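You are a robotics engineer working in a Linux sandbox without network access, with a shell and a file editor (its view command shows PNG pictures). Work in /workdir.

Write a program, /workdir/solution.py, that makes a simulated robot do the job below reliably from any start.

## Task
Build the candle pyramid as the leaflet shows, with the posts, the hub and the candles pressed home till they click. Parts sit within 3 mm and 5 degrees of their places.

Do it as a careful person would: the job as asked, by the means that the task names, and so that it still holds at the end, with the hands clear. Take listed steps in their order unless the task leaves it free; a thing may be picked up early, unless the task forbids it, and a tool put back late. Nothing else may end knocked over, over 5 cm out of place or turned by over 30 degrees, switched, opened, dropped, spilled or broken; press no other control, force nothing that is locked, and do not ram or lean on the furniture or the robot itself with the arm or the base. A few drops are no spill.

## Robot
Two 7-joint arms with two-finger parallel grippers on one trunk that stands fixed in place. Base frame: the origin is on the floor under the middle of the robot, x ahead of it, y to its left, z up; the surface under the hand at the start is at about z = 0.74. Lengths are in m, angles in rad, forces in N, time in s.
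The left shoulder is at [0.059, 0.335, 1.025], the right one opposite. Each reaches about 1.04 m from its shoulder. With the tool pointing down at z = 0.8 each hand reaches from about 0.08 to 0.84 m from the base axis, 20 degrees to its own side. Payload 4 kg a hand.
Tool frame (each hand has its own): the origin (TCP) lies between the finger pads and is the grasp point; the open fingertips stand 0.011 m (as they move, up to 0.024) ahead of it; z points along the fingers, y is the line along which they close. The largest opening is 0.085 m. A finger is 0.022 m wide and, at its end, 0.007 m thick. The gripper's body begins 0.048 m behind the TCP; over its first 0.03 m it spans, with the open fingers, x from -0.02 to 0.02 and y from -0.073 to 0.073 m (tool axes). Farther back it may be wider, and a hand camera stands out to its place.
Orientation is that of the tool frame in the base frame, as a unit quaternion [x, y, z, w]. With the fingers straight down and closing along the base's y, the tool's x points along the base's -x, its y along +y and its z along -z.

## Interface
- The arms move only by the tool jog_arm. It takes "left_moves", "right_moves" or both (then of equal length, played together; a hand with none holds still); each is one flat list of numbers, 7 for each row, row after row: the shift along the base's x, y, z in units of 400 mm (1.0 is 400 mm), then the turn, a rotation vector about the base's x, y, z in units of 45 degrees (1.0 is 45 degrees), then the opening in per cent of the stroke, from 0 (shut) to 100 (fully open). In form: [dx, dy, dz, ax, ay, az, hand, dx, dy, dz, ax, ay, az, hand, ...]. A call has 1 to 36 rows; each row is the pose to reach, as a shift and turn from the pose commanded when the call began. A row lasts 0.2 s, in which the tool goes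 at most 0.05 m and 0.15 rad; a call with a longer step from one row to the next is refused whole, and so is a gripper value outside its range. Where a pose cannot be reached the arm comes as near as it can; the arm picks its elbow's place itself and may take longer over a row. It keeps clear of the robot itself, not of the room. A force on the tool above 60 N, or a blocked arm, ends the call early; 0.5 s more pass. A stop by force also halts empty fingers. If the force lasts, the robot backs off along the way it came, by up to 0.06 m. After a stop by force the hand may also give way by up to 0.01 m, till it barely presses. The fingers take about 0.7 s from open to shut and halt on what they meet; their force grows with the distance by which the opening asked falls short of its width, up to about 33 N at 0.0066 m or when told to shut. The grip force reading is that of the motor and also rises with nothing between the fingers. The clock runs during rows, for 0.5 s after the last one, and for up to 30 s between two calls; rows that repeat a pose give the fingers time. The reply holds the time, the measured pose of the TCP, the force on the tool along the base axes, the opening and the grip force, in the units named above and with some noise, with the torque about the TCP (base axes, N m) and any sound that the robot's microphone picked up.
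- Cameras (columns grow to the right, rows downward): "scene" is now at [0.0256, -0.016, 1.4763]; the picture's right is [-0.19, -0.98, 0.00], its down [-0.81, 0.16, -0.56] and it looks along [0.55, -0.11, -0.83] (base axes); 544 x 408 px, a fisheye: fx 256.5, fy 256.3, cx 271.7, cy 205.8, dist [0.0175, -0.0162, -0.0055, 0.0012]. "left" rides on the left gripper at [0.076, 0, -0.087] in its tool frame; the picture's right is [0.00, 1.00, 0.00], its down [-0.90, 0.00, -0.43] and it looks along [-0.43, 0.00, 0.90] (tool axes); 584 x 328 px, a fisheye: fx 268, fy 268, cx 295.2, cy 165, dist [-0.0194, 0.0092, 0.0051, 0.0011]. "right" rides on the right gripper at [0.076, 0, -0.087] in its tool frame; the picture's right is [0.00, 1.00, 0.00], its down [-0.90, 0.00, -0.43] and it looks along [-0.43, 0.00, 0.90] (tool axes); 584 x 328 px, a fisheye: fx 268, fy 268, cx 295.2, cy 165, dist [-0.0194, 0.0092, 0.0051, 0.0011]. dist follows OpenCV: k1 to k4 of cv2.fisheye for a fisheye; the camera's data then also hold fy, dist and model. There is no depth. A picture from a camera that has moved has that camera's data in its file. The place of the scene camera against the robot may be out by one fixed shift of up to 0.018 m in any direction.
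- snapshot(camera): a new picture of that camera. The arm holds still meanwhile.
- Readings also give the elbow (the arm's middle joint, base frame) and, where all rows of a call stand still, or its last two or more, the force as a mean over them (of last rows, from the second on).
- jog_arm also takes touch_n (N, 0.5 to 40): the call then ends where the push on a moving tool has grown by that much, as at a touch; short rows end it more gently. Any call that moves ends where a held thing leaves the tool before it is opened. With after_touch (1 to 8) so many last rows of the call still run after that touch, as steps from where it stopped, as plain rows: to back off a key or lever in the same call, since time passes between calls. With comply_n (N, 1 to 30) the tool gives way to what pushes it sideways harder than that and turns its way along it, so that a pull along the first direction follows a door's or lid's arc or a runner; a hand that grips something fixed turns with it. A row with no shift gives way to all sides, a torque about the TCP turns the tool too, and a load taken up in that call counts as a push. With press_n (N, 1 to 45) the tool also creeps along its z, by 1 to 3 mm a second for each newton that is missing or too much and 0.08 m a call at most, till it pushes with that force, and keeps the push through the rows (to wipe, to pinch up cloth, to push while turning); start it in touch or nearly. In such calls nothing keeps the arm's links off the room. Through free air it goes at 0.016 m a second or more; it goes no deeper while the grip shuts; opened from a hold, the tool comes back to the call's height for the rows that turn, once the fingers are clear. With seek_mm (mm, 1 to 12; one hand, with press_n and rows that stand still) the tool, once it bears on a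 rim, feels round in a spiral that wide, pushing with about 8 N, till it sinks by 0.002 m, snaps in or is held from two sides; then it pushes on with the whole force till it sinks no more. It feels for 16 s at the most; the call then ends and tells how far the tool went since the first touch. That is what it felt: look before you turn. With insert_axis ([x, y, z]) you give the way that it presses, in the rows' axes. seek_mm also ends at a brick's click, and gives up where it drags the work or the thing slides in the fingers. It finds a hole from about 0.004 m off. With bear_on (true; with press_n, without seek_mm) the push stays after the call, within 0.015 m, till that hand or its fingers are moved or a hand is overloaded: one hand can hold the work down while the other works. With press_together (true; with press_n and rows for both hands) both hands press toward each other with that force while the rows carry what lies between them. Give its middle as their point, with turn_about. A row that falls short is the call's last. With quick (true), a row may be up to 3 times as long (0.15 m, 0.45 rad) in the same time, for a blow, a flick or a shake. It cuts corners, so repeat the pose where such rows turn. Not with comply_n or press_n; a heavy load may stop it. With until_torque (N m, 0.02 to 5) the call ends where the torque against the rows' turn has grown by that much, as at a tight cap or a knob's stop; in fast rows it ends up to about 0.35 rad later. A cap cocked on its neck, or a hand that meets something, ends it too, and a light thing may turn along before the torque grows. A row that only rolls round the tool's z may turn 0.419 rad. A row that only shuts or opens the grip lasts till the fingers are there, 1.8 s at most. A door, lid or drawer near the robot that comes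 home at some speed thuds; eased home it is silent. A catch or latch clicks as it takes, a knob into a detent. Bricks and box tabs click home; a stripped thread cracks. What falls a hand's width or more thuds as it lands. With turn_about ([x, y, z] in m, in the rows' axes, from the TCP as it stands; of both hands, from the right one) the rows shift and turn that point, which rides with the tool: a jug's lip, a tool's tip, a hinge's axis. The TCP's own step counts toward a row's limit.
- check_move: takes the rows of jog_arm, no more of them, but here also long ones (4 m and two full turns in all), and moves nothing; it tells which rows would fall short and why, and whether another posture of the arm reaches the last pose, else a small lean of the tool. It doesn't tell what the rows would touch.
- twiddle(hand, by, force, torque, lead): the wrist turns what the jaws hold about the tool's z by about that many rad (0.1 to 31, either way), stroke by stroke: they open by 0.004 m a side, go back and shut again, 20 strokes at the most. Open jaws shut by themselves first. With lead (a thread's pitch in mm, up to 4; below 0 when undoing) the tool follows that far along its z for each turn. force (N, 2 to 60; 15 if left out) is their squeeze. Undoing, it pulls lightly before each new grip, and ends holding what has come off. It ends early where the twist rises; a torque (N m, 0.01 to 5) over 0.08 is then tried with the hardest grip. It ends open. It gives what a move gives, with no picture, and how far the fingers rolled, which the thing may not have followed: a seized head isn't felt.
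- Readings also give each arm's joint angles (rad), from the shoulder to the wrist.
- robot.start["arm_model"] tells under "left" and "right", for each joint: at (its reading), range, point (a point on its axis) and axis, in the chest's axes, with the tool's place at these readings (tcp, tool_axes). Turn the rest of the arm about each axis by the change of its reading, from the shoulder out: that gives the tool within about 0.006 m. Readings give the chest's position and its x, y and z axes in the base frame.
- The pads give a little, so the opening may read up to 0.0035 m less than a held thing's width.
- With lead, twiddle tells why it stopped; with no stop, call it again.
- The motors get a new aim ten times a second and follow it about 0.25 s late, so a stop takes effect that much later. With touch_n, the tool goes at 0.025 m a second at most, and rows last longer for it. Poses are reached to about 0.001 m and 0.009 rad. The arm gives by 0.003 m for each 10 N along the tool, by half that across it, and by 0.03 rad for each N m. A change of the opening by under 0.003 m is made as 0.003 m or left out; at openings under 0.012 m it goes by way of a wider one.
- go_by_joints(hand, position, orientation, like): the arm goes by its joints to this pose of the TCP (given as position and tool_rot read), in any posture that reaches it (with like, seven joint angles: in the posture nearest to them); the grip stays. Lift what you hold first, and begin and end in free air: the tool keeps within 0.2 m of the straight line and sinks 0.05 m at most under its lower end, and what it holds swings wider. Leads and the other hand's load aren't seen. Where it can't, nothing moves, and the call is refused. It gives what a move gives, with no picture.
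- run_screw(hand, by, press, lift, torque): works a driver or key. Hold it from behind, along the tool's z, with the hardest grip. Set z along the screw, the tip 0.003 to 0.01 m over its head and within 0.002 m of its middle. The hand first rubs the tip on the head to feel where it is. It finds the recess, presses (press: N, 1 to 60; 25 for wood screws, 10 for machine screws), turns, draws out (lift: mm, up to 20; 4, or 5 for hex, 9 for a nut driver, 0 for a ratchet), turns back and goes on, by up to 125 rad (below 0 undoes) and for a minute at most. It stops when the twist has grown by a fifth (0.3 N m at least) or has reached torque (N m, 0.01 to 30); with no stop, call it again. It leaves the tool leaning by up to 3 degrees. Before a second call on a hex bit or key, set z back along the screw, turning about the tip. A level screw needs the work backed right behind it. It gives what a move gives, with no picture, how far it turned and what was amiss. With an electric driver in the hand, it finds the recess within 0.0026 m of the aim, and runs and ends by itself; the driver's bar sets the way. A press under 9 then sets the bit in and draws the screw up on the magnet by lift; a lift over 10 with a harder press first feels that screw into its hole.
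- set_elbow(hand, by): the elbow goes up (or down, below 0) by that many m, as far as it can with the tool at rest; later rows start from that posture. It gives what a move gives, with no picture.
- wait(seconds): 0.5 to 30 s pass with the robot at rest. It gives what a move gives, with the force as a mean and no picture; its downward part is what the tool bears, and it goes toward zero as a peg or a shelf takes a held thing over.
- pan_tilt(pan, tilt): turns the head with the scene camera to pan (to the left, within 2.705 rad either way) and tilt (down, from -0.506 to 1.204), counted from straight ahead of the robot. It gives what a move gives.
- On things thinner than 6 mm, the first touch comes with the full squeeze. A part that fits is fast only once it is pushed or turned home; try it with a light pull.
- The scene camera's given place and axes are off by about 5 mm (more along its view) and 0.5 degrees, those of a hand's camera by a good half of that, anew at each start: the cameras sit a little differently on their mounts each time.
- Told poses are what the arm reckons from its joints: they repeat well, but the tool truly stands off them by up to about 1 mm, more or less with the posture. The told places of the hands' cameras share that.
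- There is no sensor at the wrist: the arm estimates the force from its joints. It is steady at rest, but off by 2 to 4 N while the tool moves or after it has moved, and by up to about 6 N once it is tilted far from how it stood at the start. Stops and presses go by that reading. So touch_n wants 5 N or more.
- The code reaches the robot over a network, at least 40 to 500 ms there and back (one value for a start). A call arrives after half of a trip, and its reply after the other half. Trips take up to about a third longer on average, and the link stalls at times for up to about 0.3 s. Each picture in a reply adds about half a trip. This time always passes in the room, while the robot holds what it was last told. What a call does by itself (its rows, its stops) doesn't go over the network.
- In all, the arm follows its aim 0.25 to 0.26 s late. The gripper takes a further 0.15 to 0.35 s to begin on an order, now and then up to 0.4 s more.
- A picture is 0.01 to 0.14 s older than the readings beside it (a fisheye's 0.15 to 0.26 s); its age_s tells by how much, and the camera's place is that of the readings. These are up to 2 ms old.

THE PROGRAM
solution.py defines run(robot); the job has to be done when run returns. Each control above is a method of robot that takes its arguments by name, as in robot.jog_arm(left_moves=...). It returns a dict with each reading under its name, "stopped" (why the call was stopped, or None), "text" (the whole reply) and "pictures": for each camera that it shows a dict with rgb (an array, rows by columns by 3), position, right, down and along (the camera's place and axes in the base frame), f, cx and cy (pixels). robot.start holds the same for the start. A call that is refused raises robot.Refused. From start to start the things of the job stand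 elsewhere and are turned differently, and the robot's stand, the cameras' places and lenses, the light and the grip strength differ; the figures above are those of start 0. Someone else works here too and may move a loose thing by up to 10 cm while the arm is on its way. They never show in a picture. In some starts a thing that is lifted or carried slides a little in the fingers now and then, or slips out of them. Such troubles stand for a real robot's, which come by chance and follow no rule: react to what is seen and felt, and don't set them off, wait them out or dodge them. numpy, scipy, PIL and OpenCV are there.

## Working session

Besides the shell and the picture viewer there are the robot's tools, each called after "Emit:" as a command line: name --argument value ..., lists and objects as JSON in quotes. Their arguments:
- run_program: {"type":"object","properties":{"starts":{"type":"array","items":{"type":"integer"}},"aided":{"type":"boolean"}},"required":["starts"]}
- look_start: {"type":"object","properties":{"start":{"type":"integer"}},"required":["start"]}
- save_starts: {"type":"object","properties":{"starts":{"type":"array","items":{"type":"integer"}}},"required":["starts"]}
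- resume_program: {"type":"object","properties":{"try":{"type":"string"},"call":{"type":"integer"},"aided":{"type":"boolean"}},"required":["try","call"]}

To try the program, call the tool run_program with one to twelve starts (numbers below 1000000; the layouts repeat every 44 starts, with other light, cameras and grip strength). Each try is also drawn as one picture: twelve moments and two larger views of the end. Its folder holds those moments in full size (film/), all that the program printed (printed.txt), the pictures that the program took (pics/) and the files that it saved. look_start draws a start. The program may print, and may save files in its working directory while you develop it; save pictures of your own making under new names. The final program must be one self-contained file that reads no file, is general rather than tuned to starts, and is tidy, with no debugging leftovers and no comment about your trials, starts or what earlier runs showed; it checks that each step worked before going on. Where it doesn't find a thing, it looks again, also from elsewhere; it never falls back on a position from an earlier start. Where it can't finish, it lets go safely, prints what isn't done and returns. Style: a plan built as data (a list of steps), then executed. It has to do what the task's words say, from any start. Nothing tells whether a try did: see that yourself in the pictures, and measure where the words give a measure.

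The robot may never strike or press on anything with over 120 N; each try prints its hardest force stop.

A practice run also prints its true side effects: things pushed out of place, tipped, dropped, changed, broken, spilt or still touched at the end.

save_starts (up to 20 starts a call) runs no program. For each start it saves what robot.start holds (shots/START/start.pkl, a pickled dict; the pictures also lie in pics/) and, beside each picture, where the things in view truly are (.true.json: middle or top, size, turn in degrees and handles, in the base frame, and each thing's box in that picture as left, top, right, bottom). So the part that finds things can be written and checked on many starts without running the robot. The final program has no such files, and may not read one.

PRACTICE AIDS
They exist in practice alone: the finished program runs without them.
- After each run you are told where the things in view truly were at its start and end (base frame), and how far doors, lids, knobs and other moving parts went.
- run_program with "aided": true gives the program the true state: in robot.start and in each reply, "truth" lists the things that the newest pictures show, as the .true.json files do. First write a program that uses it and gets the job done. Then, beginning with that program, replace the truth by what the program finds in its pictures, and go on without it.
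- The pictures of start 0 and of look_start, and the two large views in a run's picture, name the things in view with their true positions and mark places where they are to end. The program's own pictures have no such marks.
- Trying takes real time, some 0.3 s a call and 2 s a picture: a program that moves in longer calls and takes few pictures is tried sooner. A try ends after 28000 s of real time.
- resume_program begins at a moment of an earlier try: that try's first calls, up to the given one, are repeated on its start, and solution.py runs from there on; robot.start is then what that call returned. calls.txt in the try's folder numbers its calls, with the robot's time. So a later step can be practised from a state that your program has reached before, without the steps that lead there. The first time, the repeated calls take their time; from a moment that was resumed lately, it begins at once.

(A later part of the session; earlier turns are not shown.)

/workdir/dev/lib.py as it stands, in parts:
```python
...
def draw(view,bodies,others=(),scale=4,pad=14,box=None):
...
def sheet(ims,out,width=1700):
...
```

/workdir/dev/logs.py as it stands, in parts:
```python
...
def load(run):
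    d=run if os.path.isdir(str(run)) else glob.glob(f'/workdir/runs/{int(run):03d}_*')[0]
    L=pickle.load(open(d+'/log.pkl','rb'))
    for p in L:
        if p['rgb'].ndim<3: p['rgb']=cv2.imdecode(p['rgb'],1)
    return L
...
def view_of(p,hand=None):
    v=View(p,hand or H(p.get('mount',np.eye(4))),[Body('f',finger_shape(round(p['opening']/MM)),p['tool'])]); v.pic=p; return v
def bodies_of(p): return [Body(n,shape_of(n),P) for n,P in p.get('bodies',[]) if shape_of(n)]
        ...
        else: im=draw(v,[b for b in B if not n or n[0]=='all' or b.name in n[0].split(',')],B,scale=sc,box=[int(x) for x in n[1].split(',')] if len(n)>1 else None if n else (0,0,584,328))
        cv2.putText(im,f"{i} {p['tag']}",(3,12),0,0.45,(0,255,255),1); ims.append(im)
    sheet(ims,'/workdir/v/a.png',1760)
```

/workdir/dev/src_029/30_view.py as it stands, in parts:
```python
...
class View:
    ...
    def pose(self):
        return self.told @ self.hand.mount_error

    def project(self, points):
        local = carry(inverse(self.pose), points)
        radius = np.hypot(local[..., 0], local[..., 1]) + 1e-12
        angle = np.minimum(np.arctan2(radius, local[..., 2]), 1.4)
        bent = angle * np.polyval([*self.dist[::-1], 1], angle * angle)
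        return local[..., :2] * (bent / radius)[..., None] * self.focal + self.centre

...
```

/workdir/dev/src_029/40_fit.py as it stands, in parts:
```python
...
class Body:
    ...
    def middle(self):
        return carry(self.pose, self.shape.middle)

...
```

View /workdir/runs/029_start63/film.png

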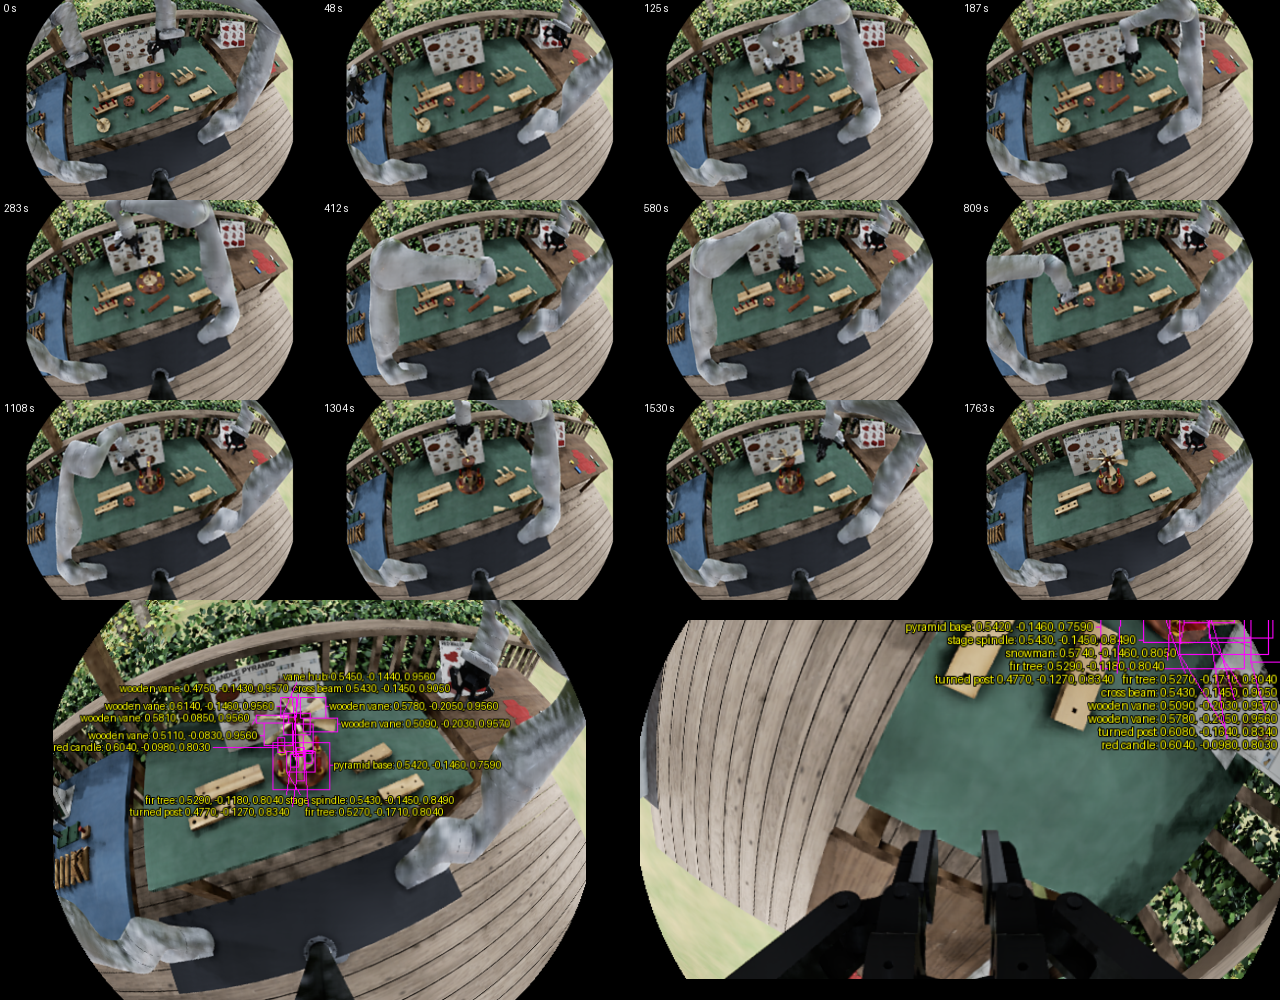

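```bash
cd /workdir/dev; awk -F'[][|]' '$2>=1180 && $2<1490' ../runs/029_start47/notes.txt | grep -v "   mv" | cut -c1-200
```

```text
[1190|1362|162] examine candle ('[2.1 0.3 0.2][ 0.4 -0.7 -0.5]', 0, 0.91, 0.87)
[1190|1370|165] PLAN candle 7.01 right [484.9 255.8 811.2][-166.    29.6  179.7] [666.8 -65.5 832.5][-60.5  30.1 180. ] 35.80
[1198|1376|165] pre candle [ 0.3 -0.2  0. ][-0.  0.  0.] sup 0.89 0.83 67
[1203|1379|165] closed candle 13.90 of 13.80
[1222|1407|169] held candle [ 0.7  0.1 -0.5][-0.4 -0.2  0.1] sup 0.61 0.40 80
[1222|1407|169] DOUBT candle [-6.  11.2 -5.7][12.9  7.1  0. ] sup 0.69 0.58 83
[1239|1429|170] SECOND candle [-3.1  6.1 -1.5][1.1 0.3 0.1] sup 0.67 0.46 79
[1247|1436|171] host base [ 0.5 -0.5  0. ][0.  0.  0.3] sup 0.71 0.52 242
[1252|1443|171] held candle [ 1.3 -3.2 -1. ][-2.5 -1.3  0. ] sup 0.64 0.41 79
[1252|1443|171] DOUBT candle [-6.4 10.6 -8.4][11.8  7.  -0.1] sup 0.70 0.58 73
[1270|1465|172] SECOND candle [-3.8  6.2  2.1][ 6.7  4.2 -0.1] sup 0.73 0.47 78
[1278|1472|172] host base [ 0.  -0.2  0.2][ 0. -0. -0.] sup 0.71 0.51 492
[1282|1476|172] TOUCH candle (0.0, 0.0) [ 0.6  0.3 11.3][-0.  0.  0.]
[1285|1480|172] held candle [ 0.6 -1.1 -0.6][-0.3 -0.1 -0. ] sup 0.63 0.50 78
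[1285|1481|173] DOUBT candle [-0.   0.3 -8.7][2. 1. 0.] sup 0.69 0.59 82
[1310|1508|173] SECOND candle [ -3.9   6.6 -17.2][8.  4.7 0. ] sup 0.78 0.67 88
[1316|1514|174] host base [-0.1  0.   0.1][0. 0. 0.] sup 0.76 0.52 259
[1330|1531|174] held candle [-0.  0. -0.][-0. -0.  0.] sup 0 0 0
[1330|1531|174] DOUBT candle [-17.6   5.   -6. ][ 3.9 13.9 -0.2] sup 0.52 0.09 10
[1344|1547|175] SECOND candle [-20.5   5.5   5.9][ 4.1 15.1 -0.1] sup 0.42 0.00 6
[1356|1560|176] host base [-0.   0.1 -0. ][0. 0. 0.] sup 0.74 0.52 294
[1361|1567|176] TOUCH candle (0.0, 0.0) [-0.2 -0.9 14.7][-0.1  0.6 -0.4]
[1364|1572|176] held candle [-1.4  0.6 -0.4][ 0.3  0.8 -0. ] sup 0.24 0.15 48
[1364|1573|176] DOUBT candle [20.9 -5.7  2.4][ -4.3 -16.    0. ] sup 0.66 0.48 36
[1377|1589|177] SECOND candle [ 1.1 -0.5 -1.8][0.  0.4 0. ] sup 0.28 0.17 49
[1390|1601|177] host base [-1.8  1.8 -0.2][0.  0.  0.9] sup 0.76 0.62 145
[1404|1618|178] held candle [-3.1  5.5 -0.3][2.7 1.6 0. ] sup 0.52 0.41 87
[1404|1618|178] DOUBT candle [-7.8 13.4  3.2][11.8  6.7  0. ] sup 0.71 0.62 88
[1422|1638|178] SECOND candle [-0.9  2.  -2. ][-0.7 -0.9  0.1] sup 0.56 0.46 87
[1429|1645|178] host base [ 0.6 -0.3 -0.4][0.  0.  0.1] sup 0.73 0.56 365
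[1435|1650|178] TOUCH candle (0.0, 0.0) [-0.2  0.7 -7.4][ 0.2  0.  -0.1]
[1436|1653|178] press 12 -8.94 0
[1452|1668|179] CHECK candle [-0.   0.3 -1.3][ 2.3 -0.   0. ] sup 0.37 0.02 134
[1463|1678|180] CHECK candle [ 0.5  0.7 -2.4][ 2.7 -1.6 -0. ] sup 0.28 0.01 134
[1463|1678|180] UNSEATED candle
[1486|1700|183] examine candle ('[ 79.3  86.6 -18.3][  27.8 -114.4  116.4]', 90, 0.61, 0.48)
[1486|1700|183] PLAN candle
[1486|1712|189] DETOUR 16.10 left 13.80 [742.   27.8 747.2][-173.8   81.9  -87.2] [420.  -77.  746.9][  0.  75. -90.]
```

```bash
cd /workdir/dev; grep -v "   mv" ../runs/029_start16/notes.txt | awk '/PLAN beam/{p=1} /PLAN candle/{p=0} p' | cut -c1-200; awk -F'[][|]' '$2>=1490 && $2<1526' ../runs/029_start63/notes.txt | cut -c1-220
```

```text
[710|832|95] PLAN beam 2.70 right [331.8  15.4 765.8][  63.3    0.  -179.7] [510.1   9.7 924.4][ 89.8  -0.  179.9] 48.00
[733|856|100] examine beam ('[-0.1 -0.3  0.1][ 0.  -0.3  0.1]', 0, 0.86, 0.76)
[733|856|100] TRUTH beam [-0.7 -0.2 -0.2] yaw 63.00 63 tilt 0 0.12
[733|856|100] PLAN beam 2.71 right [331.7  15.1 765.9][  63.3   -0.1 -179.9] [510.1   9.7 924.4][ 89.8  -0.  179.9] 48.00
[743|864|100] pre beam [-0.3 -0.1  0.1][ 0.1 -0.  -0.1] sup 0.90 0.85 180
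[743|864|100] TRUTH beam [-0.4 -0.  -0.2] yaw 63.00 63 tilt 0 0.19
[750|868|100] closed beam 26.00 of 26.00
[758|881|101] held beam [ 0.2  0.  -0. ][ 0.  -0.  -0.2] sup 0.86 0.69 144
[758|881|101] TRUTH beam [-0.4 -0.  -0.4] yaw 90.00 90 tilt 0 0.18
[760|885|101] held beam [ 0.3 -0.2 -0.2][-0.1 -0.   0.1] sup 0.88 0.69 149
[760|885|101] TRUTH beam [-0.6  0.   0.2] yaw 90.00 90 tilt 0 0.28
[760|886|102] host base [-0.   0.2  0.1][0.  0.  0.3] sup 0.71 0.57 529
[760|886|102] host spindle [0.3 0.3 0.1][-0.1  0.1 -0.7] sup 0.73 0.51 397
[760|886|102] host post [ 0.1  0.2 -0. ][-0.3  0.1 -0. ] sup 0.72 0.61 88
[760|886|102] host post [ 0.  -0.1  0.1][-0.  0. -0.] sup 0.79 0.58 67
[764|891|102] held beam [-0.3  0.3  0. ][ 0.2 -0.   0.1] sup 0.87 0.62 146
[764|891|102] TRUTH beam [-0.7 -0.3 -0.1] yaw 90.00 90 tilt 0 0.32
[764|891|102] host base [0.  0.1 0.1][-0. -0. -0.] sup 0.71 0.55 923
[764|891|102] host spindle [-0.2  0.   0.1][-0.   0.1 -0. ] sup 0.73 0.51 465
[764|891|102] host post [ 0.   0.1 -0. ][-0.1  0.   0. ] sup 0.71 0.60 87
[764|891|102] host post [ 0.  -0.1  0.1][-0. -0. -0.] sup 0.80 0.59 67
[770|899|102] TOUCH beam (0.0, 0.0) [ 7.4 -8.5 39.1][-0.2  0.2  0. ]
[776|906|102] TOUCH beam (0.0, 0.0) [  7.5 -11.   39.3][0.2 0.1 0. ]
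[782|913|102] TOUCH beam (0.0, 0.0) [ 8.1 -8.1 38.9][0.2 0.1 0. ]
[788|921|102] TOUCH beam (0.0, 0.0) [ 6.4 -7.7 38.9][ 0.1 -0.5  0. ]
[794|928|102] TOUCH beam (0.0, 0.0) [ 7.9 -9.5 38.9][0.3 0.1 0. ]
[800|935|102] TOUCH beam (0.0, 0.0) [ 6.9 -7.7 38.5][-0.1 -0.  -0.1]
[806|943|102] TOUCH beam (0.0, 0.0) [  7.2 -10.2  39.1][ 0.2 -0.4 -0.1]
[812|950|102] TOUCH beam (0.0, 0.0) [ 8.6 -7.1 39.2][-0.   0.1  0.4]
[818|958|102] TOUCH beam (0.0, 0.0) [ 5.7 -8.5 38.6][ 0.2 -0.3 -0.1]
[824|965|102] TOUCH beam (0.0, 0.0) [  7.2 -10.4  39.4][ 0.2 -0.3 -0.1]
[830|973|102] TOUCH beam (0.0, 0.0) [ 8.1 -6.  39.2][ 0.2  0.1 -0.1]
[837|981|102] TOUCH beam (0.0, 0.0) [ 5.1 -9.6 39.1][-0.3 -0.1  0.4]
[843|989|102] TOUCH beam (0.0, 0.0) [10.2 -9.8 39.4][-0.1 -0.8  0.2]
[849|997|102] TOUCH beam (0.0, 0.0) [ 5.8 -6.2 38.9][-0.  -0.1  0. ]
[859|1010|102] TOUCH beam (0.0, 0.0) [0.7 0.3 0.6][ 0.2 -0.1  0. ]
[876|1025|103] CHECK beam [0.9 0.8 0.2][-0.1 -0.4 -0.1] sup 0.85 0.56 261
[876|1025|103] TRUTH beam [0.9 1.  0.1] yaw 90.00 90 tilt 0 0.07
[1490|1662|194]    mv r 3 [ 524.8 -109.7 1006.2] err [-0.9  0.5  0.5][0.1 0.2 0.1] w 12.00 F [ 0.9  0.2 -0.5] q [ 0.2  0.6 -0.4  1.2  0.2  1.4  1.5]  
[1490|1663|194] held vane [-0.2  0.5  0.5][-0.1 -0.   0.1] sup 0.83 0.66 142
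[1490|1664|195] TRUTH vane [ 1.1 -0.1  0.1] yaw 120.00 120 tilt 1 1.53
[1490|1664|195] host hub [-0.2  0.  -0.2][ 0.2  0.5 -0.1] sup 0.81 0.57 213
[1492|1665|195]    mv r 3 [ 526.4 -111.2 1002.1] err [ 0.1 -0.2 -0.1][-0.   0.2 -0.2] w 12.00 F [1.4 0.3 0.6] q [ 0.2  0.6 -0.4  1.2  0.2  1.4  1.5]  
[1493|1666|195]    mv r 3 [ 526.4 -111.2 1002.2] err [ 0.1 -0.2 -0. ][-0.   0.2 -0.2] w 12.00 F [1.3 0.3 0.6] q [ 0.2  0.6 -0.4  1.2  0.2  1.4  1.5]  
[1497|1672|195]    mv r 13 [ 526.1 -110.6  984.3] err [0.6 0.4 7.1][ 0.2 -0.7  0.4] w 12.00 F [ 0.1  0.8 -1.1] q [ 0.2  0.6 -0.4  1.3  0.2  1.3  1.5] {'touch_n': 6} stopped in row 13 (right hand): the force on the tool c
[1497|1672|195] TOUCH vane (0.0, 0.0) [0.8 0.5 0.1][ 0.2 -0.7  0.4]
[1498|1674|195]    mv r 2 [ 526.2 -110.6  984.2] err [ 0.1  0.  -0.1][ 0.1  0.5 -0. ] w 20.00 F [ 0.6  0.6 -1.6] q [ 0.2  0.6 -0.4  1.3  0.2  1.3  1.5]  
[1500|1676|195]    mv r 5 [ 527.1 -110.9 1024. ] err [-0.2 -0.1 -0.2][0. 0. 0.] w 20.00 F [ 2.8  0.5 -0.6] q [ 0.2  0.6 -0.4  1.2  0.2  1.4  1.5]  
[1502|1677|195]    mv r 8 [ 496.5  -61.6 1049.9] err [ 0.4 -0.3  0.6][ 0.  -0.1 -0.3] w 20.00 F [ 0.   0.  -1.8] q [ 0.4  0.5 -0.4  1.2  0.4  1.5  1.3]  
[1508|1682|195]    mv r 24 [ 524.   -94.9 1049.1] err [-0.4  0.1 -0.3][0.1 0.1 0.1] w 20.00 F [ 1.2  1.2 -0.5] q [ 0.4  0.6  0.   1.1 -0.1  1.6 -0.6]  
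[1511|1684|195]    mv r 9 [ 531.2 -102.9 1049.4] err [ 0.4 -0.4  0.1][-0.1 -0.1 -0. ] w 20.00 F [ 2.5  0.4 -1.6] q [ 0.4  0.6  0.1  1.  -0.2  1.6 -1. ]  
[1511|1685|195] track hub [1.1 0.2 0.2][ 0.3 -0.6 -2.3] sup 0.76 0.52 222
[1511|1685|195] CHECK vane [-0.8  0.2 -0. ][-2.9 -2.6  0.8] sup 0.83 0.66 337
[1511|1685|195] TRUTH vane [-1.1  0.6 -1.3] yaw 118.00 118 tilt 3 1.22
[1511|1686|195] PLAN vane 3.59 right [ 306.2 -548.   777.6][  13.4   15.9 -172.7] [ 523.5 -180.3  981.8][-122.6   11.7  178.8] 33.80
[1517|1689|195]    mv r 21 [ 322.2 -551.2  829.8] err [-0.1  0.1 -0.3][-0.1  0.1  0.1] w 34.00 F [ 1.6  0.5 -0.9] q [-0.5  0.6  0.1  1.9  0.1  0.9  0.8]  
[1517|1690|195] pre vane [-0.  -0.  -0.2][ 0.1 -0.1  0. ] sup 0.85 0.65 169
[1517|1690|195] TRUTH vane [ 0.1 -0.3  0.5] yaw 12.00 12 tilt 9 8.06
[1518|1691|195]    mv r 3 [ 317.9 -549.8  815.9] err [0.  0.7 0.3][ 0.1 -0.   0. ] w 34.00 F [ 1.2 -0.8 -0.5] q [-0.5  0.6  0.1  1.9  0.1  0.9  0.8]  
[1521|1693|195]    mv r 11 [ 308.1 -548.8  784.7] err [ 1.9 -0.8  7.3][ 0.2 -0.  -0. ] w 34.00 F [ 0.8 -0.2 -0.4] q [-0.5  0.7  0.1  2.   0.1  0.8  0.8] {'touch_n': 9} stopped in row 10 (right hand): the force on the too
[1522|1694|195]    mv r 2 [ 308.3 -548.9  784.7] err [ 0.2 -0.1  0. ][-0.1 -0.   0. ] w 34.00 F [ 0.9 -0.2 -1.3] q [-0.5  0.7  0.1  2.   0.1  0.8  0.8]  
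[1524|1695|195]    mv r 5 [ 320.3 -551.5  822.5] err [ 0.3 -0.1 -0.4][0. 0. 0.] w 34.00 F [1.2 2.9 0.1] q [-0.5  0.6  0.1  1.9  0.1  0.9  0.8]  
[1524|1695|195] TROUBLE the fingers missed the vane
```

```bash
cd /workdir/dev; python3 logs.py ../runs/029_start47 | tr ')' '\n' | sed -n 125,160p | tr '\n' ')'
```

```text
, (124, 'r', 'host base'), (125, 'r', ''), (126, 'r', 'CHECK candle'), (127, 'r', ''), (128, 'r', ''), (129, 'r', 'examine candle'), (130, 'r', 'pre candle'), (131, 'r', 'DOUBT candle'), (132, 'l', ''), (133, 'l', 'host base'), (134, 'r', 'DOUBT candle'), (135, 'l', ''), (136, 'l', 'host base'), (137, 'r', 'DOUBT candle'), (138, 'l', ''), (139, 'l', 'host base'), (140, 'r', 'DOUBT candle'), (141, 'l', ''), (142, 'l', 'host base'), (143, 'r', 'DOUBT candle'), (144, 'l', ''), (145, 'l', 'host base'), (146, 'r', 'DOUBT candle'), (147, 'l', ''), (148, 'l', 'host base'), (149, 'r', ''), (150, 'r', 'CHECK candle'), (151, 'r', ''), (152, 'r', 'CHECK candle'), (153, 'r', ''), (154, 'r', ''), (155, 'r', 'examine candle'), (156, 'l', ''), (157, 'l', ''), (158, 'l', 'examine candle'), (159, 'l', 'pre candle')
```

```bash
cd /workdir/dev; cat > t74.py <<'E'
from logs import *
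run=sys.argv[1]; name=sys.argv[2]
L=pickle.load(open(run+'/log.pkl','rb'))
ims=[]
for i in map(int,sys.argv[3:]):
    p=L[i]; p['rgb']=cv2.imdecode(p['rgb'],1); v=view_of(p)
    B=bodies_of(L[i+1] if p['tag']=='' else p); b=max([b for b in B if b.name==name],key=lambda b:b.pose[2,3])
    c=v.project(b.middle[None])[0].astype(int); box=[max(c[0]-70,0),max(c[1]-70,0),min(c[0]+70,584),min(c[1]+70,328)]
    im=draw(v,[b],B,scale=4,box=box); cv2.putText(im,f"{i} {p['tag']}",(3,12),0,0.45,(0,255,255),1); ims.append(im)
sheet(ims,'/workdir/v/a.png',1760)
E
python3 t74.py ../runs/029_start47 candle 131 132 133 134 135 136 137 138 139
```

```text
(no output)
```

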